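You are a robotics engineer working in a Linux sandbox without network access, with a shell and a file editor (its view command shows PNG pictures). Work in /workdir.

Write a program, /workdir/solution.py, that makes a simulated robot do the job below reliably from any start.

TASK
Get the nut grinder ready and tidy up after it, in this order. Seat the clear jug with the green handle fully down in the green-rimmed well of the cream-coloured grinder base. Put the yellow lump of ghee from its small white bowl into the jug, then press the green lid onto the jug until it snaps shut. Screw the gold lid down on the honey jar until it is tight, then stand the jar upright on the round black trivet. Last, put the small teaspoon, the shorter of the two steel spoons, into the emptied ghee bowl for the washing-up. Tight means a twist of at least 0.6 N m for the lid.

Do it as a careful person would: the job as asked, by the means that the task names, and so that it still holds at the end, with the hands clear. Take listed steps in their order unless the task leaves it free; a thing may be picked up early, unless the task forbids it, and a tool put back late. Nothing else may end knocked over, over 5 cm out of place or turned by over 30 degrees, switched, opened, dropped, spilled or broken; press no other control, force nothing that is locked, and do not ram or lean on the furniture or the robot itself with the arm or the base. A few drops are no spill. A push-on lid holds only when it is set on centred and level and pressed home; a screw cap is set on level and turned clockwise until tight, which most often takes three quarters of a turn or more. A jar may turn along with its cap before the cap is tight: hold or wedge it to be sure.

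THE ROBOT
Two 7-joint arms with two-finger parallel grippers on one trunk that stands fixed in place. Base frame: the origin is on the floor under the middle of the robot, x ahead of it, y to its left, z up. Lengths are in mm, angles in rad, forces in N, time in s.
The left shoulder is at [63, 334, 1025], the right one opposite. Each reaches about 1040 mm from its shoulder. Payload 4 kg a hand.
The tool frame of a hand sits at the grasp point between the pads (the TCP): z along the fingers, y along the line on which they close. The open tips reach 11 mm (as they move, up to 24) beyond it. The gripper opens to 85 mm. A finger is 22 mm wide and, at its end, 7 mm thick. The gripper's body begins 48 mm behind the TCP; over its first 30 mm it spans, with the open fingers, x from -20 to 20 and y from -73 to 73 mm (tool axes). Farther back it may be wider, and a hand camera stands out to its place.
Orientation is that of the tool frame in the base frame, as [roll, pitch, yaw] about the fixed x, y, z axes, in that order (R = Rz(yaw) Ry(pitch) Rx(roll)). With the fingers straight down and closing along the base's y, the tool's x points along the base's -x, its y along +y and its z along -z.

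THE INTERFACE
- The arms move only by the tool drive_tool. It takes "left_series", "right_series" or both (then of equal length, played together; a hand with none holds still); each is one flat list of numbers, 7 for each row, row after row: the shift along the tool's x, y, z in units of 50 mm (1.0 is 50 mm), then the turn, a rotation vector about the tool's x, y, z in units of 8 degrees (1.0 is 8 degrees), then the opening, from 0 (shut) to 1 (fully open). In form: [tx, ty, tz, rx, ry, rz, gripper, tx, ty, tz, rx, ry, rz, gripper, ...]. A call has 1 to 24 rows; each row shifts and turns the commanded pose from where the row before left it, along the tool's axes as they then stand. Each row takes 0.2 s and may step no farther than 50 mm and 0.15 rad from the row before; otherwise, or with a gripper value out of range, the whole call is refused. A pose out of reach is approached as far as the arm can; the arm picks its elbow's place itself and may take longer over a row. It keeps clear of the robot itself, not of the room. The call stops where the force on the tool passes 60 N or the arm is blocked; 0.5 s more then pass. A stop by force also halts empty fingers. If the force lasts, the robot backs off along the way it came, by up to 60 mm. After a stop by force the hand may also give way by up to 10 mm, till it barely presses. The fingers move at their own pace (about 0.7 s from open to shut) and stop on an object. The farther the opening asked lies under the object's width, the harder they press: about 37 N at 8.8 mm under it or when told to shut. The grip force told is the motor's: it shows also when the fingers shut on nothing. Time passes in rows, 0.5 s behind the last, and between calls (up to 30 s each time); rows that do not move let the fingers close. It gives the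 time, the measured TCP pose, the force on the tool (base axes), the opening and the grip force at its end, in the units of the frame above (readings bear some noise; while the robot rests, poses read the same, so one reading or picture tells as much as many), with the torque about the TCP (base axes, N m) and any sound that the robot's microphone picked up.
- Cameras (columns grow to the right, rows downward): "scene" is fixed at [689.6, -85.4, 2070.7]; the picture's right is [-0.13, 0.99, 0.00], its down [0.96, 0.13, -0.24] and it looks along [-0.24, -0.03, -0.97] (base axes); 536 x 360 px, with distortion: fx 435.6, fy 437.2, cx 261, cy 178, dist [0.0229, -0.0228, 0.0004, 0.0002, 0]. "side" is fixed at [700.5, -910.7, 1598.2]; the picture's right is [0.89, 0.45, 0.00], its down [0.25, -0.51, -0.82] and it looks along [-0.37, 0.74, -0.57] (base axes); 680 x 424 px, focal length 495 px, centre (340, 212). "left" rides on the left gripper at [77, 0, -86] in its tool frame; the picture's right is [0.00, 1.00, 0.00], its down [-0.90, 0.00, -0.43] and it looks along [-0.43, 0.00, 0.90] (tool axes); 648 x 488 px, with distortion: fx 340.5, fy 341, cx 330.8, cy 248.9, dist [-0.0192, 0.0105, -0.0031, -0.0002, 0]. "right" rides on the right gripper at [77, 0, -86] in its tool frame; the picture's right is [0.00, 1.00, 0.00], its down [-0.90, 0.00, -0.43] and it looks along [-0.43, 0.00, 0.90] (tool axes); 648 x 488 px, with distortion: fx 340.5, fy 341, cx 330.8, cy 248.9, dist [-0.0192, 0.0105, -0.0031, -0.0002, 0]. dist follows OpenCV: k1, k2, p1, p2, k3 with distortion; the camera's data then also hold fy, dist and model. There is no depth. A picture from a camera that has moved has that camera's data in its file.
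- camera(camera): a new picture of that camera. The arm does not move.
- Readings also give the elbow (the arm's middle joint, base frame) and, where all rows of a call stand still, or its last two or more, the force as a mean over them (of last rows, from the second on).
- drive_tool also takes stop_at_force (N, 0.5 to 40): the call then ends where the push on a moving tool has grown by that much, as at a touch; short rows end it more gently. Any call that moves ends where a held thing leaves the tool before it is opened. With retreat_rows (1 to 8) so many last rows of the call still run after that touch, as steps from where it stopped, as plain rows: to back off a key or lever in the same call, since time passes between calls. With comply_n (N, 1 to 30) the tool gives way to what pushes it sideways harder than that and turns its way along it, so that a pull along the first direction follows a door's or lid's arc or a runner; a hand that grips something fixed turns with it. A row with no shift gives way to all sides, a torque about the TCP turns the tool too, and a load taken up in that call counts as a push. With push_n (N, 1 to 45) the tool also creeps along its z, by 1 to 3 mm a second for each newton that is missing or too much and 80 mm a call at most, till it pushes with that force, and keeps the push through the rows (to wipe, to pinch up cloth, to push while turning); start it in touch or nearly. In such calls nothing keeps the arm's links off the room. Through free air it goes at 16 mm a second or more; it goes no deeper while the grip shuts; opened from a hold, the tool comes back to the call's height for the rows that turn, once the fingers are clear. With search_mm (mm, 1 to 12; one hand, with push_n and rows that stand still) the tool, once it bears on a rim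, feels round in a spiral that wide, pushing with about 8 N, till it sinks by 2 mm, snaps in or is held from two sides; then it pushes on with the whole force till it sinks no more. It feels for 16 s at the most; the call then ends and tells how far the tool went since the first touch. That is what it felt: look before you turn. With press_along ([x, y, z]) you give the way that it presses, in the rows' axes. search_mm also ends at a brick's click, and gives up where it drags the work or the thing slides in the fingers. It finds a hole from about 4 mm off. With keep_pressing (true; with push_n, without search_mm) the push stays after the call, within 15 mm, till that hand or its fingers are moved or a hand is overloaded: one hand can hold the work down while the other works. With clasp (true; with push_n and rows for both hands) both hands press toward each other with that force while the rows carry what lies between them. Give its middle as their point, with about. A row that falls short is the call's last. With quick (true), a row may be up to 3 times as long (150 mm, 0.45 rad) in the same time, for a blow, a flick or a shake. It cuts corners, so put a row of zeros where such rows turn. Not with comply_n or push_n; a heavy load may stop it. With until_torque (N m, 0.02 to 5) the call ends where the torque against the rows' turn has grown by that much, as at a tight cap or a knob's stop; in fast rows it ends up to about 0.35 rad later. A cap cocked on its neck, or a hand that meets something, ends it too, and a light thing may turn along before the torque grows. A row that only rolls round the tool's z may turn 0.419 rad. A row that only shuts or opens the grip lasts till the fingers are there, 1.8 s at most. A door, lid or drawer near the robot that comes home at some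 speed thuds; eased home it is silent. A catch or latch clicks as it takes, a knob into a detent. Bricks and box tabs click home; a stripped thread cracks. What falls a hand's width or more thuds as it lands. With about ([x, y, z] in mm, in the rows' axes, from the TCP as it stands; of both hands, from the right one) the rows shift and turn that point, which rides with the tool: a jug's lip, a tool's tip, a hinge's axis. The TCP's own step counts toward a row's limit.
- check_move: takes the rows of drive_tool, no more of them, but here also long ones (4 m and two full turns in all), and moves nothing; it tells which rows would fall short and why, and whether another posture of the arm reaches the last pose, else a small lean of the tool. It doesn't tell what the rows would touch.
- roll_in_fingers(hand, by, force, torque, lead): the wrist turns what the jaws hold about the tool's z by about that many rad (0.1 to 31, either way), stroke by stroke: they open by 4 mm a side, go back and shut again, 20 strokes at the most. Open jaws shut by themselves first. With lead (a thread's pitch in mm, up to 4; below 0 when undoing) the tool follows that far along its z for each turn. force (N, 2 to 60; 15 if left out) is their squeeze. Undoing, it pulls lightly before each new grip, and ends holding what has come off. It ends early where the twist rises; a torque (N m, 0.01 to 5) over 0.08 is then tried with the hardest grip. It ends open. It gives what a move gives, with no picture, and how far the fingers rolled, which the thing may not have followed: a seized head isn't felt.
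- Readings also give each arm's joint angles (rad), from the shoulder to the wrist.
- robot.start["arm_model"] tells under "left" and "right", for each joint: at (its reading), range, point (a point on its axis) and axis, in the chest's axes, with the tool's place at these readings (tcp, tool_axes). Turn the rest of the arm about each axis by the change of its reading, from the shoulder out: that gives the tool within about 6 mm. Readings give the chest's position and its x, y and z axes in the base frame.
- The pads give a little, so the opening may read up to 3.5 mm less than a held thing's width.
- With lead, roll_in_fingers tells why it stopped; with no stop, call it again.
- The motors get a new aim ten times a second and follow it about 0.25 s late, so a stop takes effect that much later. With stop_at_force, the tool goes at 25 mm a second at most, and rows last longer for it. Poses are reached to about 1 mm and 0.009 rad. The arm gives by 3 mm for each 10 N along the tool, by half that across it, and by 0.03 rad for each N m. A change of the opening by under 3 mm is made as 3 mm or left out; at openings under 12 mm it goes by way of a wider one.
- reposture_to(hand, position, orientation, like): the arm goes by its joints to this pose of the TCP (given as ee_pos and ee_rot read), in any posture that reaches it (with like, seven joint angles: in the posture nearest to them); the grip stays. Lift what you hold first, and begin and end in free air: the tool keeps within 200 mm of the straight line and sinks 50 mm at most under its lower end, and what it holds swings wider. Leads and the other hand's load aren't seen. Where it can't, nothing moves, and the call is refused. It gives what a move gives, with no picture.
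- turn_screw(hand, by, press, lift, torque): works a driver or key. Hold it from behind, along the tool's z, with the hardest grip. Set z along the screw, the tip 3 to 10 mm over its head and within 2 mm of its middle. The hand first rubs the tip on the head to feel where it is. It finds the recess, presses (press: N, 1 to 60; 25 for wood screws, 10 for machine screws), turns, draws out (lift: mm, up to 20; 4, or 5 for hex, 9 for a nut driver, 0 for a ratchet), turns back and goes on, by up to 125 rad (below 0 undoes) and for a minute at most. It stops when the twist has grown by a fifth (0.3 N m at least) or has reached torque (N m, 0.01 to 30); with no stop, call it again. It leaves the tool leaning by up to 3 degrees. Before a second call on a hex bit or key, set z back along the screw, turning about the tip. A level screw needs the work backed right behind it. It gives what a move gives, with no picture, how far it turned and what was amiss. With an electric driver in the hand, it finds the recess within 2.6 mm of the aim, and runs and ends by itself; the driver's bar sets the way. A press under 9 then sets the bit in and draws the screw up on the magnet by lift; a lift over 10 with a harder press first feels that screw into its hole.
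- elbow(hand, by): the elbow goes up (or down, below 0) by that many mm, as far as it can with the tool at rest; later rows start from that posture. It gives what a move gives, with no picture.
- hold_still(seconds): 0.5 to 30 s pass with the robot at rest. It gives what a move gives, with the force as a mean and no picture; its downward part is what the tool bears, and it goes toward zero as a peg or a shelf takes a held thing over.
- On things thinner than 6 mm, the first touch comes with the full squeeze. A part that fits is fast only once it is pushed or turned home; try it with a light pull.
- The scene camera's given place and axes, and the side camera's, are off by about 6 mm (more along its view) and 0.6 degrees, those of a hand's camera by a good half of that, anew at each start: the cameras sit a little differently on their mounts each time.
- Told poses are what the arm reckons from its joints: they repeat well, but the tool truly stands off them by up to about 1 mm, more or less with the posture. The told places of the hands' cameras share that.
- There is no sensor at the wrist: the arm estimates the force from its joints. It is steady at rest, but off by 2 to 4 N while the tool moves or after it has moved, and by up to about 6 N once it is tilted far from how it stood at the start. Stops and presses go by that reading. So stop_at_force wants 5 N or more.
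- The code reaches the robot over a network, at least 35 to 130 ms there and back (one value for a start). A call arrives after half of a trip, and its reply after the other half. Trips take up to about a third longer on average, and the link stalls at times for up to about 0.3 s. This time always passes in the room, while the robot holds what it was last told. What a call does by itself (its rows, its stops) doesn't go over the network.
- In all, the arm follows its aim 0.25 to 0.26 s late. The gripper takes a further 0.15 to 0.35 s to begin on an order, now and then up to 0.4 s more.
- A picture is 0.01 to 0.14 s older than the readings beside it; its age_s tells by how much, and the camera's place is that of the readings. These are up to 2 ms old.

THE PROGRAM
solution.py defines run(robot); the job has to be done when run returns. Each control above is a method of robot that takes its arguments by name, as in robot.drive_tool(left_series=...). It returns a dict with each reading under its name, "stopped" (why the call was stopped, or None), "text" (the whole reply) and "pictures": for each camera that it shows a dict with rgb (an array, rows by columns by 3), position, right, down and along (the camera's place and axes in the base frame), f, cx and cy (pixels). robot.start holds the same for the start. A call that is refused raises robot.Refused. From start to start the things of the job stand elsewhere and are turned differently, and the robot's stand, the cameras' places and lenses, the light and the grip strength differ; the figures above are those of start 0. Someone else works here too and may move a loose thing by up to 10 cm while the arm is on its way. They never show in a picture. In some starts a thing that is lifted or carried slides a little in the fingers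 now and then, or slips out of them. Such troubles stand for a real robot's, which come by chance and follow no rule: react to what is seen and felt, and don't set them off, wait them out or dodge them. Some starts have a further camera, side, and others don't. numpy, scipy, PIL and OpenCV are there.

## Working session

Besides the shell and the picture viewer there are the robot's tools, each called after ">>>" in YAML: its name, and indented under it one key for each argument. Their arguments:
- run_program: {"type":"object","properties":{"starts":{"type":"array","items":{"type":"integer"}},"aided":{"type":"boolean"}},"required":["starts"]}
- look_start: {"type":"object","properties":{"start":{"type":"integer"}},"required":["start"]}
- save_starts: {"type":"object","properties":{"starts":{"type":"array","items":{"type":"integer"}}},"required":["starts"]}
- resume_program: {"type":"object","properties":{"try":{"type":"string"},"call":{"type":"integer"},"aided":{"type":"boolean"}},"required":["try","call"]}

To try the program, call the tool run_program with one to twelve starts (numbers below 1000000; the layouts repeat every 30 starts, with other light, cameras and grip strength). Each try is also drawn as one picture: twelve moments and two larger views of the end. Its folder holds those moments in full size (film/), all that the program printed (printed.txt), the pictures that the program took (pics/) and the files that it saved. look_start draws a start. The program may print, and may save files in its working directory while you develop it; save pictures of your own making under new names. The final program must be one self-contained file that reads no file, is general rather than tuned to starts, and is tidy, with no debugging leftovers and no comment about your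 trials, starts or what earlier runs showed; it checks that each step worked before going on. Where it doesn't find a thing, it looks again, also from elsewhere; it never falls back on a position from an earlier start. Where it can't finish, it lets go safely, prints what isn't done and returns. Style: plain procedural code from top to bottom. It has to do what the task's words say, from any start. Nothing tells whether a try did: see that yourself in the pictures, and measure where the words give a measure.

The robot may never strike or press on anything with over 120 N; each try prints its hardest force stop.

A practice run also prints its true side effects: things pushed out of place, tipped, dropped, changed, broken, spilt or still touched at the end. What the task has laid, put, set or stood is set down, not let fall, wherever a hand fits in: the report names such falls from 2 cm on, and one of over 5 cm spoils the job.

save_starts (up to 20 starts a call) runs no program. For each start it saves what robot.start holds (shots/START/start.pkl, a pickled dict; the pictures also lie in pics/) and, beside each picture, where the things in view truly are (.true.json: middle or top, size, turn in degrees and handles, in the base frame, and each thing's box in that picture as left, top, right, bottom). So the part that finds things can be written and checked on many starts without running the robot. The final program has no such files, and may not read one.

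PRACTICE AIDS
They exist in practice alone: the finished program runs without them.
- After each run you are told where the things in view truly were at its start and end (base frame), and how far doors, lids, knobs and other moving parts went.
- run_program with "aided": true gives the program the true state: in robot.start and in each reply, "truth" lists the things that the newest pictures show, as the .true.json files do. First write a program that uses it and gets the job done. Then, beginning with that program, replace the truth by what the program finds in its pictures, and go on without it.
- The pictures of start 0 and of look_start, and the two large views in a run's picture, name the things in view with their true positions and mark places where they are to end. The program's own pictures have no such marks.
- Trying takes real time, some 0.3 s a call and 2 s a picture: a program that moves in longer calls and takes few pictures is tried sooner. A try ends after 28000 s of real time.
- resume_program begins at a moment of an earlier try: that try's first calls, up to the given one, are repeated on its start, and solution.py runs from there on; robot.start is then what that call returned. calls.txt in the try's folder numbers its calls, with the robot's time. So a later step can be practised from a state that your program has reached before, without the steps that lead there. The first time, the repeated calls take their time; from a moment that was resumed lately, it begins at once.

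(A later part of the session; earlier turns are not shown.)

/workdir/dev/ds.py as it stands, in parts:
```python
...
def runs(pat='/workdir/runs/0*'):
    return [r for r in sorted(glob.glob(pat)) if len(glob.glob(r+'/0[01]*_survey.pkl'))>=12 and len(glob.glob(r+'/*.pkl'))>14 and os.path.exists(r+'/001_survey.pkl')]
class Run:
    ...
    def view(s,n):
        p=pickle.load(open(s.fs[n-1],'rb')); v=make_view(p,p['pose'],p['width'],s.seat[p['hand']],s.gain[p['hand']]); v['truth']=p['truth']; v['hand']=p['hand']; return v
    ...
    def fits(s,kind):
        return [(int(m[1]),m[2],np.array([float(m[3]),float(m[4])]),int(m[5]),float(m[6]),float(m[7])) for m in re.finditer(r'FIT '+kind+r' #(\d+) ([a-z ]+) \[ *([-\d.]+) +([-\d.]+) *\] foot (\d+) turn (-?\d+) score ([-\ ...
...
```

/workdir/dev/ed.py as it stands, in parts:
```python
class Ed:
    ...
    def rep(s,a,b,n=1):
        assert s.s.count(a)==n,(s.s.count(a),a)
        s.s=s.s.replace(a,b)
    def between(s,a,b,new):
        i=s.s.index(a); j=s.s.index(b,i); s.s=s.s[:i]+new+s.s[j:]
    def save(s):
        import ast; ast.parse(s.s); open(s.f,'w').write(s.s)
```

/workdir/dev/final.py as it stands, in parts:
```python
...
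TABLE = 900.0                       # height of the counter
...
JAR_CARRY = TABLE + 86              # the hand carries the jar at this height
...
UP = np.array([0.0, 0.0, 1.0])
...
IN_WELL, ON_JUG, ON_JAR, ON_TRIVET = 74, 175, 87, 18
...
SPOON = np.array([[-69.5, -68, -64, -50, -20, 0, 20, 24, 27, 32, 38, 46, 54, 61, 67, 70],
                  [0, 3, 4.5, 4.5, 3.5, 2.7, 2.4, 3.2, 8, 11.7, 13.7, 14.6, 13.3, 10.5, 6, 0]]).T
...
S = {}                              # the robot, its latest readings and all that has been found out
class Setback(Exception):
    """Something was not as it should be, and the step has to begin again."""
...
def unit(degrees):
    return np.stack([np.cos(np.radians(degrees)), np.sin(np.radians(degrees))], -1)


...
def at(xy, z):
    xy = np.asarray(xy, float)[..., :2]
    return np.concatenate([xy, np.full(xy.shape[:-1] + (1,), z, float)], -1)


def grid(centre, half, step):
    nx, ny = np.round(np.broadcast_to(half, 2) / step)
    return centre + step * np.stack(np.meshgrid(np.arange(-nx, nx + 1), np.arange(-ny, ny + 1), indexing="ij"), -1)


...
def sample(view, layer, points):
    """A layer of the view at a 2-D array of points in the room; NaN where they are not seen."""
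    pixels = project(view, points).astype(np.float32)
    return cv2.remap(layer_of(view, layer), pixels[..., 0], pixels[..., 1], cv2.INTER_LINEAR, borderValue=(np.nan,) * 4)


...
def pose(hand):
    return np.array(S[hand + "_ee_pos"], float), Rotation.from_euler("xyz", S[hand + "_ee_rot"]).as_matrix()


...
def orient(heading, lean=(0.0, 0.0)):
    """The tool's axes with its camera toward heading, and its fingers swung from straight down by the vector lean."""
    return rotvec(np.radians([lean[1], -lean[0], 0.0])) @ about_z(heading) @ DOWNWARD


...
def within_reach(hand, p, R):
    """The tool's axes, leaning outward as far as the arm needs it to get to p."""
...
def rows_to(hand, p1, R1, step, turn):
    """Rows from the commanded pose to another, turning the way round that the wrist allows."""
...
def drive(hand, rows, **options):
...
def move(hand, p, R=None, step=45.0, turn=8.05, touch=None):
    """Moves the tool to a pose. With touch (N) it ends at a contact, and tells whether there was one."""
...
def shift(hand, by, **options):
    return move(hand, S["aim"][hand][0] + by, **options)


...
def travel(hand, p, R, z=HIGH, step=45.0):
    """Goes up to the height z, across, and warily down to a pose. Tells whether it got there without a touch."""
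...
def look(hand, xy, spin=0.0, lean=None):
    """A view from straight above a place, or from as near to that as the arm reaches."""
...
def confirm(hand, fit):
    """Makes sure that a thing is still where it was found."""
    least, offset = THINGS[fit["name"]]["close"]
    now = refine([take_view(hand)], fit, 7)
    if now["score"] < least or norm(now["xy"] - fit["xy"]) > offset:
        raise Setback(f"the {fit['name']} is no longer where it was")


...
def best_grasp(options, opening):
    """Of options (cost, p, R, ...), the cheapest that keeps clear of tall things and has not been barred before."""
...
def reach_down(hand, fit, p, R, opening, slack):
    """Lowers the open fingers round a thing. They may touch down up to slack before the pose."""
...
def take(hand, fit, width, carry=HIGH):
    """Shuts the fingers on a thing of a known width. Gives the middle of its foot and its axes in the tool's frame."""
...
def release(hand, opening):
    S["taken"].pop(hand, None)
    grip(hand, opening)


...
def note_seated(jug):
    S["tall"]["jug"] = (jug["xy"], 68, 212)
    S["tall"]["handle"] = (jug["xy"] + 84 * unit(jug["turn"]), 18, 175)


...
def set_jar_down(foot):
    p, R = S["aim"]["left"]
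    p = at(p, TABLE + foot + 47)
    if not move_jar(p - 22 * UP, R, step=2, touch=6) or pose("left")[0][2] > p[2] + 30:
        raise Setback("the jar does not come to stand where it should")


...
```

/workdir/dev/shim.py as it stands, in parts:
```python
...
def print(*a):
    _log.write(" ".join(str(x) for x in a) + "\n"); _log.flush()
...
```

View /workdir/dev/o.png

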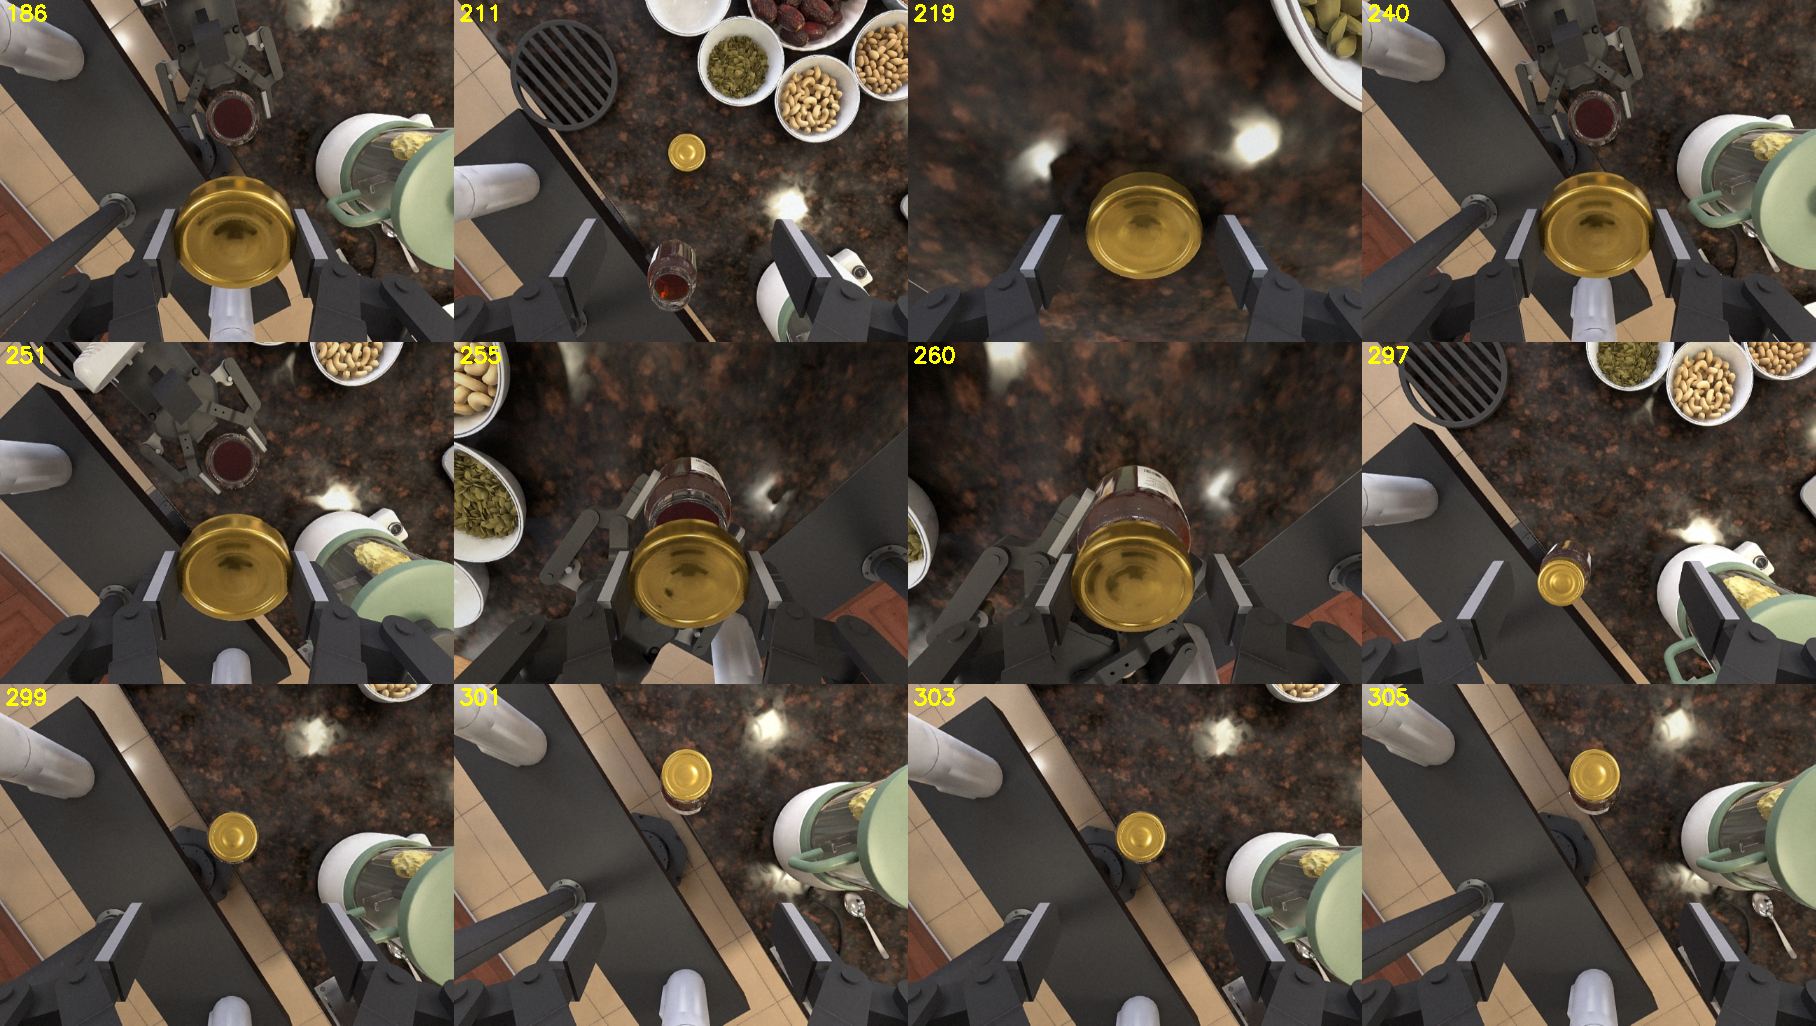

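```bash
cd /workdir; cat > solution.py <<'E'
def run(robot):
    print("\n".join(l[:150] for l in robot.start["text"].splitlines() if not l.startswith(("chest","left_joint","left_elbow","right_elbow"))))
E
```

```text
(no output)
```

>>> resume_program:
  try: "047_start5020"
  call: 236

```text
start 5020: the program ran to its end; ended at 491 s after 0 calls; force stops 0; side effects: honey jar is still touched; honey jar/cap is still touched; picture: runs/048_start5020/film.png
truly, at the start (base frame, mm): grinder jug middle [520.0, -328.0, 955.0], turned 90.0 degrees; grinder well top [430.0, -140.0, 973.0], turned 90.0 degrees; ghee lump middle [534.0, 336.0, 919.0]; honey jar middle [291.0, 32.0, 948.0], turned -75.0 degrees; trivet middle [328.0, 361.0, 909.0], turned -84.0 degrees; teaspoon middle [424.0, -307.0, 907.0], turned 93.0 degrees; ghee bowl middle [535.0, 335.0, 925.0], turned 90.0 degrees; nut grinder plug middle [337.0, -330.0, 978.0], turned 90.0 degrees; nut grinder middle [443.0, -140.0, 944.0], turned 90.0 degrees; lid middle [410.0, 160.0, 907.0], turned 90.0 degrees; nut grinder cord middle [372.0, -278.0, 910.0]; pulse key middle [519.0, -140.0, 931.0], slid to -0.0 (shut 0.0, open 2.0); pumpkin seed bowl middle [540.0, 219.0, 925.0], turned 90.0 degrees; cashew bowl middle [596.0, 118.0, 925.0], turned 90.0 degrees; grinder beater middle [520.0, -348.0, 916.0], turned to 0.0 degrees (shut 0.0, open 360.0); date middle [624.0, 229.0, 947.0], turned 87.0 degrees
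truly, at the end (base frame, mm): grinder jug middle [409.0, -134.0, 1029.0], turned 165.0 degrees; grinder well top [430.0, -140.0, 973.0], turned 90.0 degrees; ghee lump middle [459.0, -117.0, 1001.0]; honey jar middle [376.0, 93.0, 951.0], turned -59.0 degrees; trivet middle [328.0, 361.0, 909.0], turned -84.0 degrees; teaspoon middle [424.0, -307.0, 907.0], turned 93.0 degrees; ghee bowl middle [535.0, 334.0, 925.0], turned 90.0 degrees; lid middle [380.0, 100.0, 1000.0], turned -11.0 degrees; pumpkin seed bowl middle [540.0, 219.0, 925.0], turned 90.0 degrees; cashew bowl middle [596.0, 118.0, 925.0], turned 90.0 degrees; nut grinder middle [443.0, -140.0, 944.0], turned 90.0 degrees; grinder lid middle [430.0, -139.0, 1093.0], turned 84.0 degrees; pulse key middle [519.0, -140.0, 931.0], slid to -0.0 (shut 0.0, open 2.0); date middle [624.0, 207.0, 936.0], turned 113.0 degrees; date middle [624.0, 229.0, 947.0], turned 87.0 degrees; date middle [607.0, 263.0, 941.0], turned 90.0 degrees
truly, parts that move: pulse key slides from 0 (shut) to 2 (open) mm: -0 at the start, -0 to -0 on the way, -0 at the end; grinder beater turns from 0 (shut) to 360 (open) degrees: 0 at the start, -0.7 to 0 on the way, -0.7 at the end
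time: 490.8
left_ee_pos: [377.6, 94.5, 971.7]
left_ee_rot: [-3.108, -1.216, -1.502]
left_force: [-15.7, 11.4, -3.8]
left_mean force: [-15.56, 11.49, -4.12]
left_moment: [0.3, -0.85, 0.77]
left_grip_width: 69.7
left_finger_force: 35.9
right_ee_pos: [396.5, 85.6, 1004.4]
right_ee_rot: [3.14, -0.019, -0.932]
right_force: [15.2, -9.6, -0.2]
right_mean force: [15.24, -9.96, -0.53]
right_moment: [0.14, 0.2, -0.83]
right_grip_width: 64.0
right_finger_force: 36.3
right_joint angles: [0.764, 0.592, -0.25, 1.194, 0.159, 1.381, -1.936]
right joints allow a turn about the tool's z of: [1.396, -5.585]
```

>>> resume_program:
  try: "047_start5020"
  call: 221

```text
start 5020: the program ran to its end; ended at 471 s after 0 calls; force stops 0; side effects: honey jar is still touched; honey jar/cap is still touched; picture: runs/049_start5020/film.png
truly, at the start (base frame, mm): grinder jug middle [520.0, -328.0, 955.0], turned 90.0 degrees; grinder well top [430.0, -140.0, 973.0], turned 90.0 degrees; ghee lump middle [534.0, 336.0, 919.0]; honey jar middle [291.0, 32.0, 948.0], turned -75.0 degrees; trivet middle [328.0, 361.0, 909.0], turned -84.0 degrees; teaspoon middle [424.0, -307.0, 907.0], turned 93.0 degrees; ghee bowl middle [535.0, 335.0, 925.0], turned 90.0 degrees; nut grinder plug middle [337.0, -330.0, 978.0], turned 90.0 degrees; nut grinder middle [443.0, -140.0, 944.0], turned 90.0 degrees; lid middle [410.0, 160.0, 907.0], turned 90.0 degrees; nut grinder cord middle [372.0, -278.0, 910.0]; pulse key middle [519.0, -140.0, 931.0], slid to -0.0 (shut 0.0, open 2.0); pumpkin seed bowl middle [540.0, 219.0, 925.0], turned 90.0 degrees; cashew bowl middle [596.0, 118.0, 925.0], turned 90.0 degrees; grinder beater middle [520.0, -348.0, 916.0], turned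 to 0.0 degrees (shut 0.0, open 360.0); date middle [624.0, 229.0, 947.0], turned 87.0 degrees
truly, at the end (base frame, mm): grinder jug middle [409.0, -134.0, 1029.0], turned 165.0 degrees; grinder well top [430.0, -140.0, 973.0], turned 90.0 degrees; ghee lump middle [459.0, -117.0, 1001.0]; honey jar middle [386.0, 94.0, 949.0], turned -60.0 degrees; trivet middle [328.0, 361.0, 909.0], turned -84.0 degrees; teaspoon middle [424.0, -307.0, 907.0], turned 93.0 degrees; ghee bowl middle [535.0, 334.0, 925.0], turned 90.0 degrees; lid middle [386.0, 93.0, 996.0], turned -24.0 degrees; pumpkin seed bowl middle [540.0, 219.0, 925.0], turned 90.0 degrees; cashew bowl middle [596.0, 118.0, 925.0], turned 90.0 degrees; nut grinder middle [443.0, -140.0, 944.0], turned 90.0 degrees; grinder lid middle [430.0, -139.0, 1093.0], turned 84.0 degrees; date middle [624.0, 207.0, 936.0], turned 113.0 degrees; pulse key middle [519.0, -140.0, 931.0], slid to -0.0 (shut 0.0, open 2.0); date middle [624.0, 229.0, 947.0], turned 87.0 degrees; date middle [607.0, 263.0, 941.0], turned 90.0 degrees
truly, parts that move: pulse key slides from 0 (shut) to 2 (open) mm: -0 at the start, -0 to -0 on the way, -0 at the end; grinder beater turns from 0 (shut) to 360 (open) degrees: 0 at the start, -0.7 to 0 on the way, -0.7 at the end
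taken
```

>>> resume_program:
  try: "047_start5020"
  call: 213

```text
start 5020: the program ran to its end; ended at 454 s after 0 calls; force stops 0; side effects: honey jar is still touched; honey jar/cap is still touched; picture: runs/050_start5020/film.png
truly, at the start (base frame, mm): grinder jug middle [520.0, -328.0, 955.0], turned 90.0 degrees; grinder well top [430.0, -140.0, 973.0], turned 90.0 degrees; ghee lump middle [534.0, 336.0, 919.0]; honey jar middle [291.0, 32.0, 948.0], turned -75.0 degrees; trivet middle [328.0, 361.0, 909.0], turned -84.0 degrees; teaspoon middle [424.0, -307.0, 907.0], turned 93.0 degrees; ghee bowl middle [535.0, 335.0, 925.0], turned 90.0 degrees; nut grinder plug middle [337.0, -330.0, 978.0], turned 90.0 degrees; nut grinder middle [443.0, -140.0, 944.0], turned 90.0 degrees; lid middle [410.0, 160.0, 907.0], turned 90.0 degrees; nut grinder cord middle [372.0, -278.0, 910.0]; pulse key middle [519.0, -140.0, 931.0], slid to -0.0 (shut 0.0, open 2.0); pumpkin seed bowl middle [540.0, 219.0, 925.0], turned 90.0 degrees; cashew bowl middle [596.0, 118.0, 925.0], turned 90.0 degrees; grinder beater middle [520.0, -348.0, 916.0], turned to 0.0 degrees (shut 0.0, open 360.0); date middle [624.0, 229.0, 947.0], turned 87.0 degrees
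truly, at the end (base frame, mm): grinder jug middle [409.0, -134.0, 1029.0], turned 165.0 degrees; grinder well top [430.0, -140.0, 973.0], turned 90.0 degrees; ghee lump middle [459.0, -117.0, 1001.0]; honey jar middle [384.0, 92.0, 948.0], turned -60.0 degrees; trivet middle [328.0, 361.0, 909.0], turned -84.0 degrees; teaspoon middle [424.0, -307.0, 907.0], turned 93.0 degrees; ghee bowl middle [535.0, 334.0, 925.0], turned 90.0 degrees; lid middle [351.0, 48.0, 1166.0], turned 79.0 degrees; pumpkin seed bowl middle [540.0, 219.0, 925.0], turned 90.0 degrees; cashew bowl middle [596.0, 118.0, 925.0], turned 90.0 degrees; grinder lid middle [430.0, -139.0, 1093.0], turned 84.0 degrees; nut grinder middle [443.0, -140.0, 944.0], turned 90.0 degrees; date middle [624.0, 207.0, 936.0], turned 113.0 degrees; pulse key middle [519.0, -140.0, 931.0], slid to -0.0 (shut 0.0, open 2.0); date middle [624.0, 229.0, 947.0], turned 87.0 degrees; date middle [607.0, 263.0, 941.0], turned 90.0 degrees
truly, parts that move: pulse key slides from 0 (shut) to 2 (open) mm: -0 at the start, -0 to -0 on the way, -0 at the end; grinder beater turns from 0 (shut) to 360 (open) degrees: 0 at the start, -0.7 to 0 on the way, -0.7 at the end
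taken
```

>>> resume_program:
  try: "047_start5020"
  call: 223

```text
start 5020: the program ran to its end; ended at 473 s after 0 calls; force stops 0; side effects: honey jar is still touched; honey jar/cap is still touched; picture: runs/051_start5020/film.png
truly, at the start (base frame, mm): grinder jug middle [520.0, -328.0, 955.0], turned 90.0 degrees; grinder well top [430.0, -140.0, 973.0], turned 90.0 degrees; ghee lump middle [534.0, 336.0, 919.0]; honey jar middle [291.0, 32.0, 948.0], turned -75.0 degrees; trivet middle [328.0, 361.0, 909.0], turned -84.0 degrees; teaspoon middle [424.0, -307.0, 907.0], turned 93.0 degrees; ghee bowl middle [535.0, 335.0, 925.0], turned 90.0 degrees; nut grinder plug middle [337.0, -330.0, 978.0], turned 90.0 degrees; nut grinder middle [443.0, -140.0, 944.0], turned 90.0 degrees; lid middle [410.0, 160.0, 907.0], turned 90.0 degrees; nut grinder cord middle [372.0, -278.0, 910.0]; pulse key middle [519.0, -140.0, 931.0], slid to -0.0 (shut 0.0, open 2.0); pumpkin seed bowl middle [540.0, 219.0, 925.0], turned 90.0 degrees; cashew bowl middle [596.0, 118.0, 925.0], turned 90.0 degrees; grinder beater middle [520.0, -348.0, 916.0], turned to 0.0 degrees (shut 0.0, open 360.0); date middle [624.0, 229.0, 947.0], turned 87.0 degrees
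truly, at the end (base frame, mm): grinder jug middle [409.0, -134.0, 1029.0], turned 165.0 degrees; honey jar middle [384.0, 93.0, 949.0], turned -60.0 degrees; trivet middle [328.0, 361.0, 909.0], turned -84.0 degrees; teaspoon middle [424.0, -307.0, 907.0], turned 93.0 degrees; ghee bowl middle [535.0, 334.0, 925.0], turned 90.0 degrees; lid middle [385.0, 92.0, 996.0], turned -24.0 degrees; pumpkin seed bowl middle [540.0, 219.0, 925.0], turned 90.0 degrees; cashew bowl middle [596.0, 118.0, 925.0], turned 90.0 degrees; nut grinder middle [443.0, -140.0, 944.0], turned 90.0 degrees; grinder lid middle [430.0, -139.0, 1093.0], turned 84.0 degrees; date middle [624.0, 207.0, 936.0], turned 113.0 degrees; pulse key middle [519.0, -140.0, 931.0], slid to -0.0 (shut 0.0, open 2.0); date middle [624.0, 229.0, 947.0], turned 87.0 degrees; date middle [607.0, 263.0, 941.0], turned 90.0 degrees; date middle [647.0, 203.0, 925.0], turned 136.0 degrees; date middle [621.0, 255.0, 923.0], turned 74.0 degrees
truly, parts that move: pulse key slides from 0 (shut) to 2 (open) mm: -0 at the start, -0 to -0 on the way, -0 at the end; grinder beater turns from 0 (shut) to 360 (open) degrees: 0 at the start, 0 to 0 on the way, 0 at the end
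time: 473.3
left_ee_pos: [384.9, 93.1, 971.2]
left_ee_rot: [3.131, -1.22, -1.481]
left_force: [1.2, 3.9, -5.8]
left_mean force: [1.71, 3.95, -5.57]
left_moment: [-0.08, -0.08, 0.06]
left_grip_width: 69.2
left_finger_force: 35.9
right_ee_pos: [383.1, 93.8, 1005.0]
right_ee_rot: [-3.135, 0.0, -0.883]
right_force: [-2.5, -2.8, -1.9]
right_mean force: [-2.66, -3.19, -1.86]
right_moment: [-0.02, -0.03, -0.09]
right_grip_width: 58.0
right_finger_force: 35.9
right_joint angles: [0.764, 0.579, -0.279, 1.216, 0.159, 1.36, -1.916]
right joints allow a turn about the tool's z of: [1.396, -5.585]
```

>>> resume_program:
  try: "047_start5020"
  call: 234

```text
start 5020: the program ran to its end; ended at 482 s after 0 calls; force stops 0; side effects: honey jar is still touched; honey jar/cap is still touched; picture: runs/052_start5020/film.png
truly, at the start (base frame, mm): grinder jug middle [520.0, -328.0, 955.0], turned 90.0 degrees; grinder well top [430.0, -140.0, 973.0], turned 90.0 degrees; ghee lump middle [534.0, 336.0, 919.0]; honey jar middle [291.0, 32.0, 948.0], turned -75.0 degrees; trivet middle [328.0, 361.0, 909.0], turned -84.0 degrees; teaspoon middle [424.0, -307.0, 907.0], turned 93.0 degrees; ghee bowl middle [535.0, 335.0, 925.0], turned 90.0 degrees; nut grinder plug middle [337.0, -330.0, 978.0], turned 90.0 degrees; nut grinder middle [443.0, -140.0, 944.0], turned 90.0 degrees; lid middle [410.0, 160.0, 907.0], turned 90.0 degrees; nut grinder cord middle [372.0, -278.0, 910.0]; pulse key middle [519.0, -140.0, 931.0], slid to -0.0 (shut 0.0, open 2.0); pumpkin seed bowl middle [540.0, 219.0, 925.0], turned 90.0 degrees; cashew bowl middle [596.0, 118.0, 925.0], turned 90.0 degrees; grinder beater middle [520.0, -348.0, 916.0], turned to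 0.0 degrees (shut 0.0, open 360.0); date middle [624.0, 229.0, 947.0], turned 87.0 degrees
truly, at the end (base frame, mm): grinder jug middle [409.0, -134.0, 1029.0], turned 165.0 degrees; honey jar middle [382.0, 93.0, 949.0], turned -60.0 degrees; trivet middle [328.0, 361.0, 909.0], turned -84.0 degrees; teaspoon middle [424.0, -307.0, 907.0], turned 93.0 degrees; ghee bowl middle [535.0, 334.0, 925.0], turned 90.0 degrees; lid middle [382.0, 92.0, 995.0], turned -90.0 degrees; pumpkin seed bowl middle [540.0, 219.0, 925.0], turned 90.0 degrees; cashew bowl middle [596.0, 118.0, 925.0], turned 90.0 degrees; nut grinder middle [443.0, -140.0, 944.0], turned 90.0 degrees; grinder lid middle [430.0, -139.0, 1093.0], turned 84.0 degrees; date middle [624.0, 207.0, 936.0], turned 113.0 degrees; pulse key middle [519.0, -140.0, 931.0], slid to -0.0 (shut 0.0, open 2.0); date middle [624.0, 229.0, 947.0], turned 87.0 degrees; date middle [607.0, 263.0, 941.0], turned 90.0 degrees; date middle [647.0, 203.0, 925.0], turned 136.0 degrees; date middle [621.0, 255.0, 923.0], turned 74.0 degrees
truly, parts that move: pulse key slides from 0 (shut) to 2 (open) mm: -0 at the start, -0 to -0 on the way, -0 at the end; grinder beater turns from 0 (shut) to 360 (open) degrees: 0 at the start, 0 to 0 on the way, 0 at the end
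time: 482.3
left_ee_pos: [382.8, 93.2, 970.9]
left_ee_rot: [-3.138, -1.223, -1.495]
left_force: [-3.7, 4.2, -8.3]
left_mean force: [-2.57, 3.86, -7.81]
left_moment: [-0.28, -0.48, 0.18]
left_grip_width: 69.2
left_finger_force: 35.9
right_ee_pos: [386.5, 91.9, 1002.1]
right_ee_rot: [-3.136, 0.004, -2.026]
right_force: [2.4, -4.9, -0.2]
right_mean force: [1.73, -3.85, 0.37]
right_moment: [0.28, 0.08, 0.12]
right_grip_width: 67.6
right_finger_force: 0.1
right_joint angles: [0.916, 0.564, 0.007, 1.227, 0.0, 1.347, -2.937]
right joints allow a turn about the tool's z of: [0.175, -6.283]
```

>>> resume_program:
  try: "047_start5020"
  call: 235

```text
start 5020: the program ran to its end; ended at 485 s after 0 calls; force stops 0; side effects: honey jar is still touched; honey jar/cap is still touched; picture: runs/053_start5020/film.png
truly, at the start (base frame, mm): grinder jug middle [520.0, -328.0, 955.0], turned 90.0 degrees; grinder well top [430.0, -140.0, 973.0], turned 90.0 degrees; ghee lump middle [534.0, 336.0, 919.0]; honey jar middle [291.0, 32.0, 948.0], turned -75.0 degrees; trivet middle [328.0, 361.0, 909.0], turned -84.0 degrees; teaspoon middle [424.0, -307.0, 907.0], turned 93.0 degrees; ghee bowl middle [535.0, 335.0, 925.0], turned 90.0 degrees; nut grinder plug middle [337.0, -330.0, 978.0], turned 90.0 degrees; nut grinder middle [443.0, -140.0, 944.0], turned 90.0 degrees; lid middle [410.0, 160.0, 907.0], turned 90.0 degrees; nut grinder cord middle [372.0, -278.0, 910.0]; pulse key middle [519.0, -140.0, 931.0], slid to -0.0 (shut 0.0, open 2.0); pumpkin seed bowl middle [540.0, 219.0, 925.0], turned 90.0 degrees; cashew bowl middle [596.0, 118.0, 925.0], turned 90.0 degrees; grinder beater middle [520.0, -348.0, 916.0], turned to 0.0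 degrees (shut 0.0, open 360.0); date middle [624.0, 229.0, 947.0], turned 87.0 degrees
truly, at the end (base frame, mm): grinder jug middle [409.0, -134.0, 1029.0], turned 165.0 degrees; honey jar middle [377.0, 96.0, 952.0], turned -59.0 degrees; trivet middle [328.0, 361.0, 909.0], turned -84.0 degrees; teaspoon middle [424.0, -307.0, 907.0], turned 93.0 degrees; ghee bowl middle [535.0, 334.0, 925.0], turned 90.0 degrees; lid middle [382.0, 92.0, 1000.0], turned -23.0 degrees; pumpkin seed bowl middle [540.0, 219.0, 925.0], turned 90.0 degrees; cashew bowl middle [596.0, 118.0, 925.0], turned 90.0 degrees; nut grinder middle [443.0, -140.0, 944.0], turned 90.0 degrees; grinder lid middle [430.0, -139.0, 1093.0], turned 84.0 degrees; pulse key middle [519.0, -140.0, 931.0], slid to -0.0 (shut 0.0, open 2.0); date middle [624.0, 207.0, 936.0], turned 113.0 degrees; date middle [624.0, 229.0, 947.0], turned 87.0 degrees; date middle [607.0, 263.0, 941.0], turned 90.0 degrees; date middle [647.0, 203.0, 925.0], turned 136.0 degrees; date middle [621.0, 255.0, 923.0], turned 74.0 degrees
truly, parts that move: pulse key slides from 0 (shut) to 2 (open) mm: -0 at the start, -0 to -0 on the way, -0 at the end; grinder beater turns from 0 (shut) to 360 (open) degrees: 0 at the start, 0 to 0 on the way, 0 at the end
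time: 485.2
left_ee_pos: [378.8, 95.4, 972.1]
left_ee_rot: [-3.138, -1.225, -1.48]
left_force: [-13.1, 13.4, -3.9]
left_moment: [-0.16, -0.42, 0.38]
left_grip_width: 69.7
left_finger_force: 36.0
right_ee_pos: [395.6, 84.1, 1002.2]
right_ee_rot: [-3.135, -0.025, -0.923]
right_force: [14.9, -12.4, -4.6]
right_moment: [0.13, 0.15, -0.62]
right_grip_width: 70.5
right_finger_force: 7.0
right_joint angles: [0.764, 0.583, -0.251, 1.216, 0.166, 1.361, -1.934]
right joints allow a turn about the tool's z of: [1.396, -5.585]
```

```bash
cd /workdir/dev; rm -rf ../runs/048_* ../runs/049_* ../runs/05[0-3]_*; cat > c14.py <<'E'
from ds import *
import json
im=cv2.imread('/workdir/runs/047_start5020/pics/186_right.png')[20:240,200:450]
im=cv2.resize((255*(im/255.)**0.7).astype(np.uint8),None,fx=3.6,fy=3.6,interpolation=cv2.INTER_CUBIC)
tiles=[]
for d in runs()[-24:]:
    R=Run(d); f=[x for x in R.fits('look') if x[1]=='teaspoon']
    if not f: continue
    n,_,xy,_,turn,sc=f[-1]; v=R.view(n)
    P=at(grid(xy,110,2.0),TABLE+15)
    rgb=np.nan_to_num(np.exp(sample(v,'log',P))-12).clip(0,255)[...,::-1]
    st=np.nan_to_num(sample(v,'steel',P)); wh=np.nan_to_num(sample(v,'white',P))
    tiles.append(np.vstack([rgb,np.dstack([st,st,wh])*255]).astype(np.uint8))
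    if len(tiles)==20: break
while len(tiles)<20: tiles.append(tiles[0]*0)
T=np.vstack([np.hstack(tiles[:10]),np.hstack(tiles[10:])])
T=cv2.resize(T,None,fx=1.5,fy=1.5)
o=np.zeros((T.shape[0]+im.shape[0],T.shape[1],3),np.uint8); o[:T.shape[0]]=T; o[T.shape[0]:,:im.shape[1]]=im
cv2.imwrite('o.png',o)
E
python c14.py
```

```text
(no output)
```

View /workdir/dev/o.png

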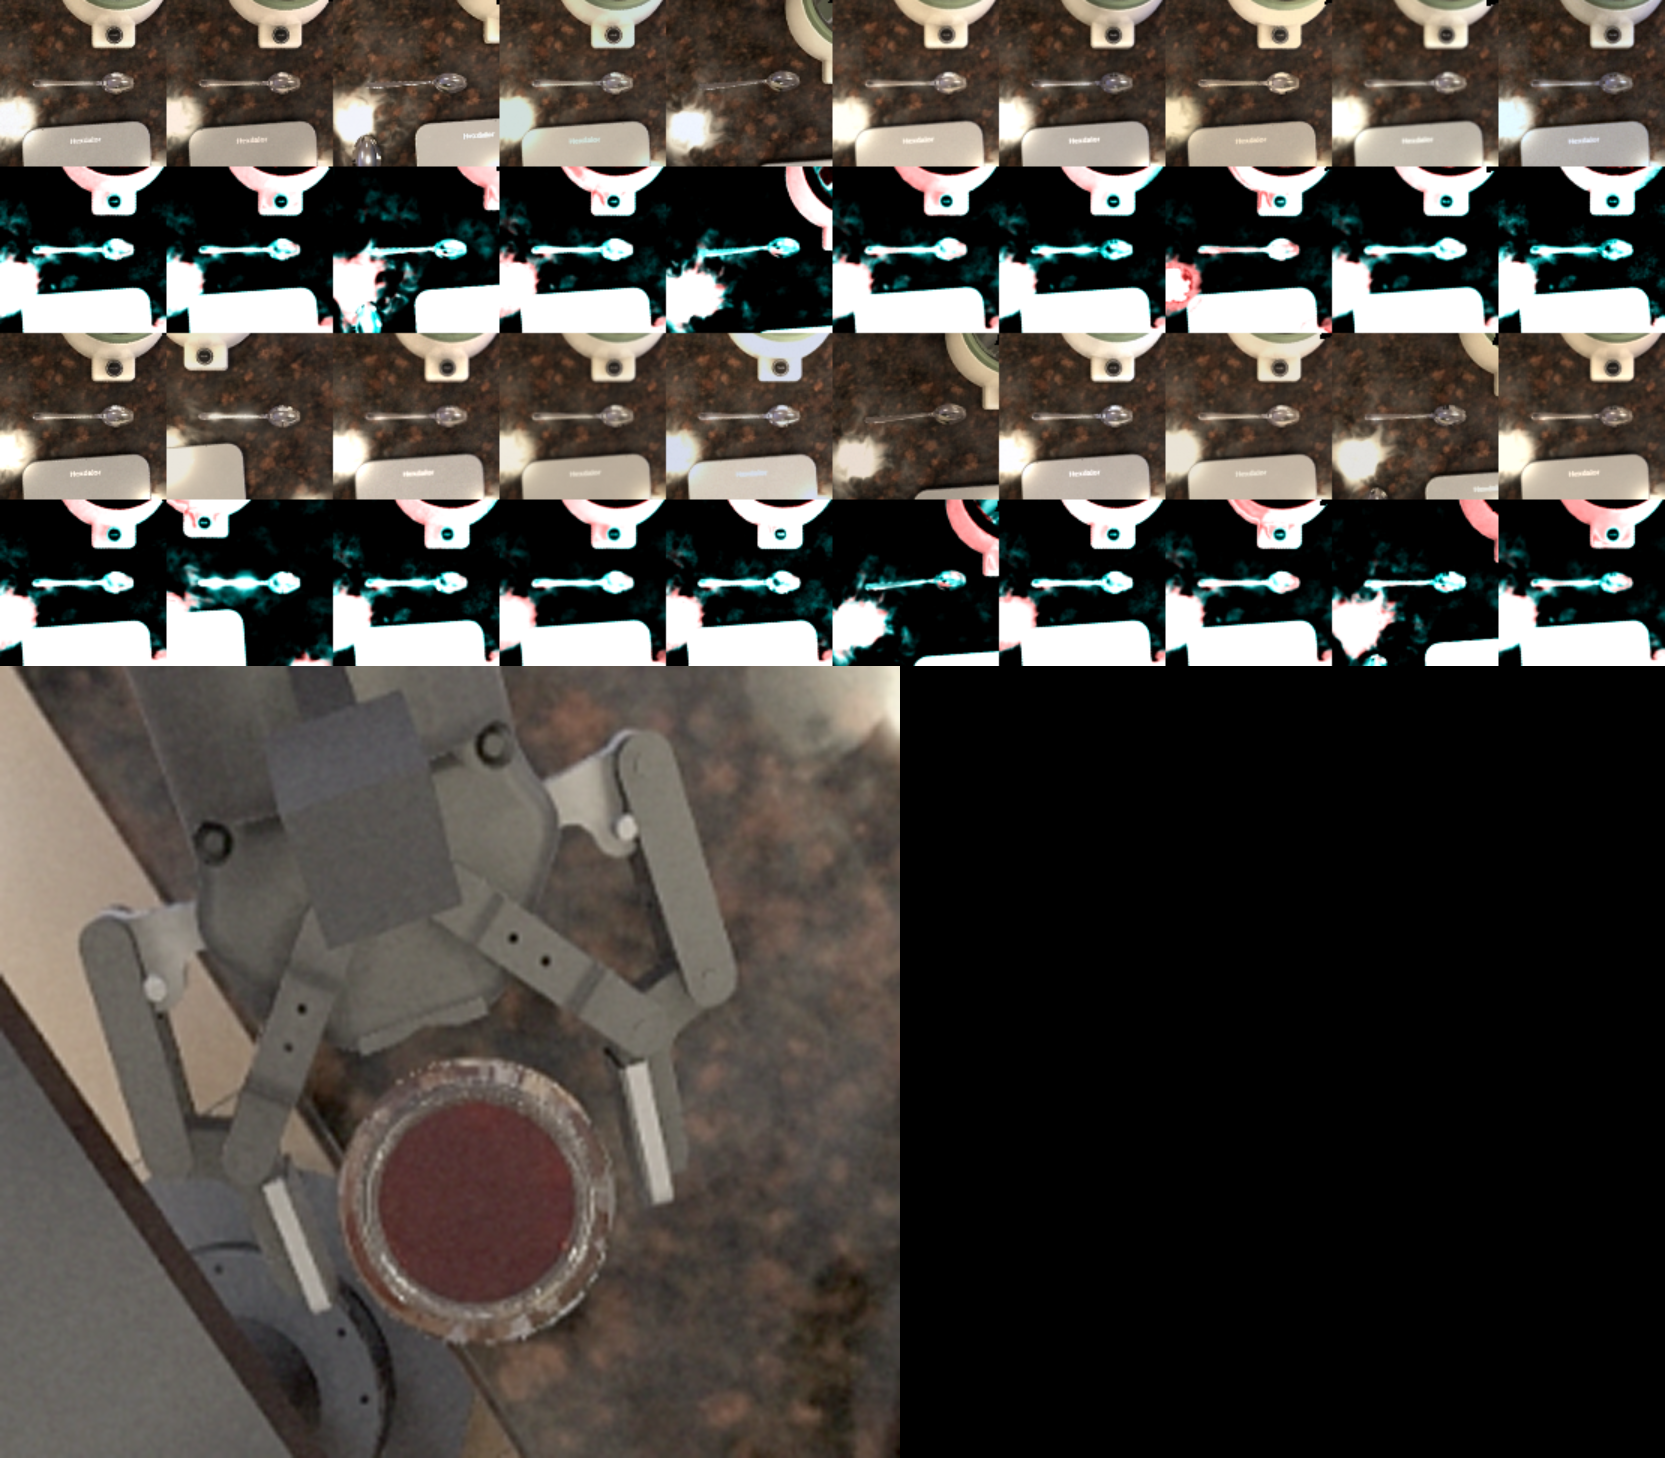

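```bash
cd /workdir/dev; cat > e2.py <<'E'
from ed import Ed
e=Ed()
e.rep('''        set_jar_down(0)
        jar = {**jar, "xy": spot, "foot": min(jar["foot"], ON_JAR)}
''','''        set_jar_down(0)
        jar = {**jar, "xy": spot, "foot": min(jar["foot"], ON_JAR)}
        # The jar may have sunk in the fingers, which would leave them in the right hand's way. So it is taken anew.
        release("left", 85)
        move("left", at(spot, TABLE + 47), step=5, touch=9)
        take("left", jar, (64, 72), JAR_CARRY)
''')
e.rep('''def clear_spoon():
''','''def fingertips_at(spot, heading, cost):
    """Options for the right hand's pose with its fingertips at a spot, upright or leaning to any side."""
    options = []
    for lean in [np.zeros(2), *12 * unit(np.arange(0, 360, 45)), *24 * unit(np.arange(0, 360, 45))]:
        R = within_reach("right", spot + 80 * UP, orient(heading, lean))
        options.append((cost + 3 * norm(lean), spot - 23 * R[:, 2], R))
    return options


def way_clear(views, spoon):
    """How far to its left the teaspoon has to go to leave room for a finger on each side of its neck."""
    cells = grid(np.zeros(2), (72, 80), 1.5)
    points = at(spoon["xy"] + cells @ unit(spoon["turn"] + np.array([0, 90])), TABLE + 15)
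    light = np.all([~(sample(view, "white", points) + sample(view, "green", points) < 0.5) for view in views], 0)
    x, y = np.moveaxis(cells, -1, 0)
    width = np.interp(x, *SPOON.T)
    things = cv2.morphologyEx(np.uint8(light & (abs(y) > width + 4)), cv2.MORPH_OPEN, np.ones((3, 3))) > 0
    needed = np.where(abs(x - 5) < 15, 30, width)
    spare = {by: np.min((abs(y - by) - needed)[things], initial=8) for by in range(-40, 41, 5)}
    return 0 if spare[0] > 0 else max(spare, key=lambda by: spare[by] - 0.1 * abs(by))


def slide_spoon(spoon, by):
    """Sets the shut fingertips in the teaspoon's head and draws it sideways over the counter."""
    head = at(spoon["xy"] + 46 * unit(spoon["turn"]), TABLE + 6)
    p, R = best_grasp(fingertips_at(head, spoon["turn"] + 90, 0) + fingertips_at(head, spoon["turn"] - 90, 0), 0)
    S["opening"]["right"] = 0
    if not travel("right", p + 55 * UP, R):
        raise Setback("something is in the way of the right hand")
    confirm("right", spoon)
    if not move("right", p - 10 * UP, step=3, touch=5) or pose("right")[0][2] > p[2] + 8:
        S["barred"].append((p, R))
        raise Setback("the fingertips did not get into the teaspoon's head")
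    aside = S["aim"]["right"][0] + at(by * unit(spoon["turn"] + 90), 0)
    drive("right", rows_to("right", aside, R, 3, 8), push_n=6)
    S["aim"]["right"] = pose("right")
    shift("right", 30 * UP, step=10)


def clear_spoon():
''')
e.between('''    along = unit(spoon["turn"])
    neck =''','''    foot, axes = take("right", spoon''','''    along = unit(spoon["turn"])
    # A glare looks like a thing in the way, but does not stay put in a second view.
    by = way_clear(spoon["views"], spoon) and way_clear([*spoon["views"], look("right", spoon["xy"] - 100 * along)], spoon)
    if by:
        slide_spoon(spoon, by)
        return False
    options = [option for far, cost in ((5, 0), (-25, 60))
               for option in fingertips_at(at(spoon["xy"] + far * along, TABLE + 2.5), spoon["turn"] + 180, cost)]
    reach_down("right", spoon, *best_grasp(options, 28), 28, slack=8)
''')
e.save()
E
cat ed.py; python e2.py; sed -n '/^def clear_spoon/,/^STEPS/p' final.py
```

```text
class Ed:
    def __init__(s,f='/workdir/dev/final.py'): s.f=f; s.s=open(f).read()
    def rep(s,a,b,n=1):
        assert s.s.count(a)==n,(s.s.count(a),a)
        s.s=s.s.replace(a,b)
    def between(s,a,b,new):
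        i=s.s.index(a); j=s.s.index(b,i); s.s=s.s[:i]+new+s.s[j:]
    def save(s):
        import ast; ast.parse(s.s); open(s.f,'w').write(s.s)
def clear_spoon():
    """Takes the teaspoon by its neck and lays it in the bowl, head first."""
    bowl = locate("left", "bowl")
    if area_of(bowl["views"], "streaked", bowl["xy"], 45, 25) > 150:
        return True
    spoon = locate("right", "teaspoon")
    along = unit(spoon["turn"])
    # A glare looks like a thing in the way, but does not stay put in a second view.
    by = way_clear(spoon["views"], spoon) and way_clear([*spoon["views"], look("right", spoon["xy"] - 100 * along)], spoon)
    if by:
        slide_spoon(spoon, by)
        return False
    options = [option for far, cost in ((5, 0), (-25, 60))
               for option in fingertips_at(at(spoon["xy"] + far * along, TABLE + 2.5), spoon["turn"] + 180, cost)]
    reach_down("right", spoon, *best_grasp(options, 28), 28, slack=8)
    foot, axes = take("right", spoon, (1.5, 14))
    tip = foot + axes @ at(57 * along, 9.5)
    shift("right", 30 * UP, step=10)
    p, R = over_bowl(bowl["xy"], tip)
    before = at(p[:2] - 80 * unit(outward("right", p)), HIGH)
    rise("right", step=30)
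    move("right", before, within_reach("right", before, R), step=30)
    move("right", p + 70 * UP, within_reach("right", p + 70 * UP, R), step=20)
    p, R = over_bowl(watch("left", "bowl", -60), tip)
    move("right", p + 70 * UP, within_reach("right", p + 70 * UP, R), step=20)
    move("right", p + 20 * UP, R, step=10)
    if not move("right", p - 25 * UP, step=2, touch=5):
        raise Setback("the teaspoon did not meet the bowl")
    release("right", 25)
    withdraw("right")
    return False


STEPS = [(seat_jug, "seat the jug in the grinder's well"),
```

```bash
cd /workdir/dev; python - <<'E'
from ed import Ed
e=Ed()
e.rep('np.min((abs(y - by) - needed)[things], initial=8)','np.min((abs(y) - by * np.sign(y) - needed)[things], initial=8)')
e.save()
E
cat > c15.py <<'E'
from ds import *
for d in runs():
    R=Run(d); out=[]
    for n,nm,xy,_,turn,sc in R.fits('look'):
        if nm=='teaspoon' and sc>0.9: out.append((xy.round().tolist(),turn,way_clear([R.view(n)],{'xy':xy,'turn':turn})))
    print(d[-12:],out,flush=True)
E
python c15.py | awk '{print}' | cut -c1-170
cat > tail_spoon.py <<'E'

# ---- resumed at the spoon
def _only():
    if "bowl" not in S["place"]:
        S["place"]["bowl"] = np.array(BOWL, float)
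        S["tall"]["grinder"] = (np.array(WELL, float), 78, 90)
        note_seated({"xy": np.array(WELL, float), "turn": 165})
        S["tall"]["jar"] = (np.array(JAR, float), 37, 120)
    print("===== clear_spoon")
    return clear_spoon()
STEPS = [(_only, "spoon")]
_way_clear = way_clear
def way_clear(views, spoon):
    x = _way_clear(views, spoon); print("  WAY", len(views), x); return x
BOWL, WELL, JAR = (536, 333), (430, -140), (342, 316)
E
cd ..; cat dev/final.py dev/shim.py dev/tail_spoon.py > solution.py
```

```text
035_start145 [([581.0, -229.0], 90.0, 0)]
035_start146 [([580.0, -230.0], 90.0, 0)]
035_start148 [([579.0, -180.0], 90.0, 0)]
035_start149 [([580.0, -229.0], 90.0, 0)]
035_start155 [([581.0, -180.0], 90.0, 0)]
035_start161 [([631.0, -130.0], 90.0, 0)]
035_start171 [([581.0, -128.0], 90.0, 0)]
035_start173 [([629.0, -180.0], 90.0, 0)]
035_start176 [([581.0, -229.0], 90.0, 0)]
035_start180 [([630.0, -230.0], 90.0, 0)]
038_start212 [([581.0, -129.0], 90.0, 0)]
038_start218 []
038_start225 [([581.0, -180.0], 90.0, 0)]
038_start229 []
038_start230 []
038_start232 [([580.0, -180.0], 90.0, 0)]
038_start234 [([580.0, -180.0], 90.0, 0)]
038_start237 [([580.0, -179.0], 90.0, 0), ([586.0, -259.0], 90.0, 30), ([586.0, -259.0], 91.0, 0)]
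044_start218 [([580.0, -180.0], 90.0, 0)]
044_start229 [([630.0, -129.0], 90.0, 0), ([582.0, -216.0], 95.0, 0), ([582.0, -216.0], 94.0, 0)]
044_start302 [([579.0, -127.0], 90.0, 0)]
044_start304 [([680.0, -180.0], 90.0, 0)]
044_start307 [([581.0, -180.0], 90.0, 0)]
044_start324 [([580.0, -180.0], 90.0, 0)]
044_start343 [([630.0, -129.0], 90.0, 0)]
044_start353 [([629.0, -181.0], 90.0, 0)]
044_start360 [([630.0, -229.0], 90.0, 0), ([645.0, -133.0], 89.0, 0), ([645.0, -133.0], 90.0, 0)]
044_start363 [([580.0, -130.0], 90.0, 0)]
045_start305 [([580.0, -180.0], 90.0, 0)]
045_start318 [([581.0, -180.0], 90.0, 0)]
045_start322 [([581.0, -180.0], 90.0, 0), ([542.0, -257.0], 95.0, 0), ([542.0, -258.0], 95.0, 0)]
045_start336 [([580.0, -179.0], 90.0, 0)]
045_start338 [([580.0, -179.0], 90.0, 0)]
045_start339 [([580.0, -180.0], 90.0, 0), ([560.0, -275.0], 91.0, 10), ([561.0, -274.0], 91.0, 0)]
045_start342 [([630.0, -179.0], 90.0, 0)]
045_start378 [([580.0, -179.0], 90.0, 0)]
045_start383 [([630.0, -180.0], 90.0, 0)]
045_start387 [([579.0, -181.0], 90.0, 0)]
```

>>> resume_program:
  try: "047_start5027"
  call: 323
  aided: true

```text
start 5027: the program ran to its end; ended at 747 s after 71 calls; force stops 0; side effects: none; picture: runs/054_start5027/film.png
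truly, at the start (base frame, mm): grinder jug middle [520.0, -328.0, 955.0], turned 90.0 degrees; grinder well top [430.0, -140.0, 973.0], turned 90.0 degrees; ghee lump middle [534.0, 335.0, 919.0]; honey jar middle [424.0, 48.0, 948.0], turned -6.0 degrees; trivet middle [341.0, 319.0, 909.0], turned -106.0 degrees; teaspoon middle [580.0, -180.0, 907.0], turned 90.0 degrees; ghee bowl middle [535.0, 335.0, 925.0], turned 90.0 degrees; nut grinder plug middle [337.0, -330.0, 978.0], turned 90.0 degrees; nut grinder middle [443.0, -140.0, 944.0], turned 90.0 degrees; lid middle [410.0, 160.0, 907.0], turned 90.0 degrees; nut grinder cord middle [372.0, -278.0, 910.0]; pulse key middle [519.0, -140.0, 931.0], slid to -0.0 (shut 0.0, open 2.0); pumpkin seed bowl middle [540.0, 219.0, 925.0], turned 90.0 degrees; cashew bowl middle [596.0, 118.0, 925.0], turned 90.0 degrees; grinder lid middle [570.0, -20.0, 918.0], turned 90.0 degrees; date middle [624.0, 229.0, 947.0], turned 87.0 degrees
truly, at the end (base frame, mm): grinder jug middle [410.0, -136.0, 1029.0], turned 165.0 degrees; grinder well top [430.0, -140.0, 973.0], turned 90.0 degrees; ghee lump middle [460.0, -120.0, 1000.0]; honey jar middle [342.0, 316.0, 966.0], turned -11.0 degrees; trivet middle [341.0, 319.0, 909.0], turned -106.0 degrees; teaspoon middle [566.0, 362.0, 942.0], turned -127.0 degrees; ghee bowl middle [535.0, 337.0, 925.0], turned 79.0 degrees; lid middle [342.0, 316.0, 1011.0], turned 71.0 degrees; nut grinder plug middle [337.0, -330.0, 978.0], turned 90.0 degrees; side plate middle [430.0, -550.0, 910.0], turned 90.0 degrees; nut grinder cord middle [372.0, -278.0, 910.0]; grinder lid middle [430.0, -141.0, 1093.0], turned 86.0 degrees; wooden spatula middle [590.0, 545.0, 906.0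], turned 178.0 degrees; cardamom bowl middle [637.0, 391.0, 925.0], turned 91.0 degrees; pumpkin seed bowl middle [540.0, 219.0, 925.0], turned 90.0 degrees; date middle [607.0, 263.0, 941.0], turned 90.0 degrees
truly, parts that move: pulse key slides from 0 (shut) to 2 (open) mm: -0 at the start, -0 to -0 on the way, -0 at the end; grinder beater turns from 0 (shut) to 360 (open) degrees: 0 at the start, -4.8 to 0 on the way, -4.8 at the end; kitchen scale tare button slides from 0 (shut) to 2 (open) mm: -0 at the start, -0 to -0 on the way, -0 at the end
```

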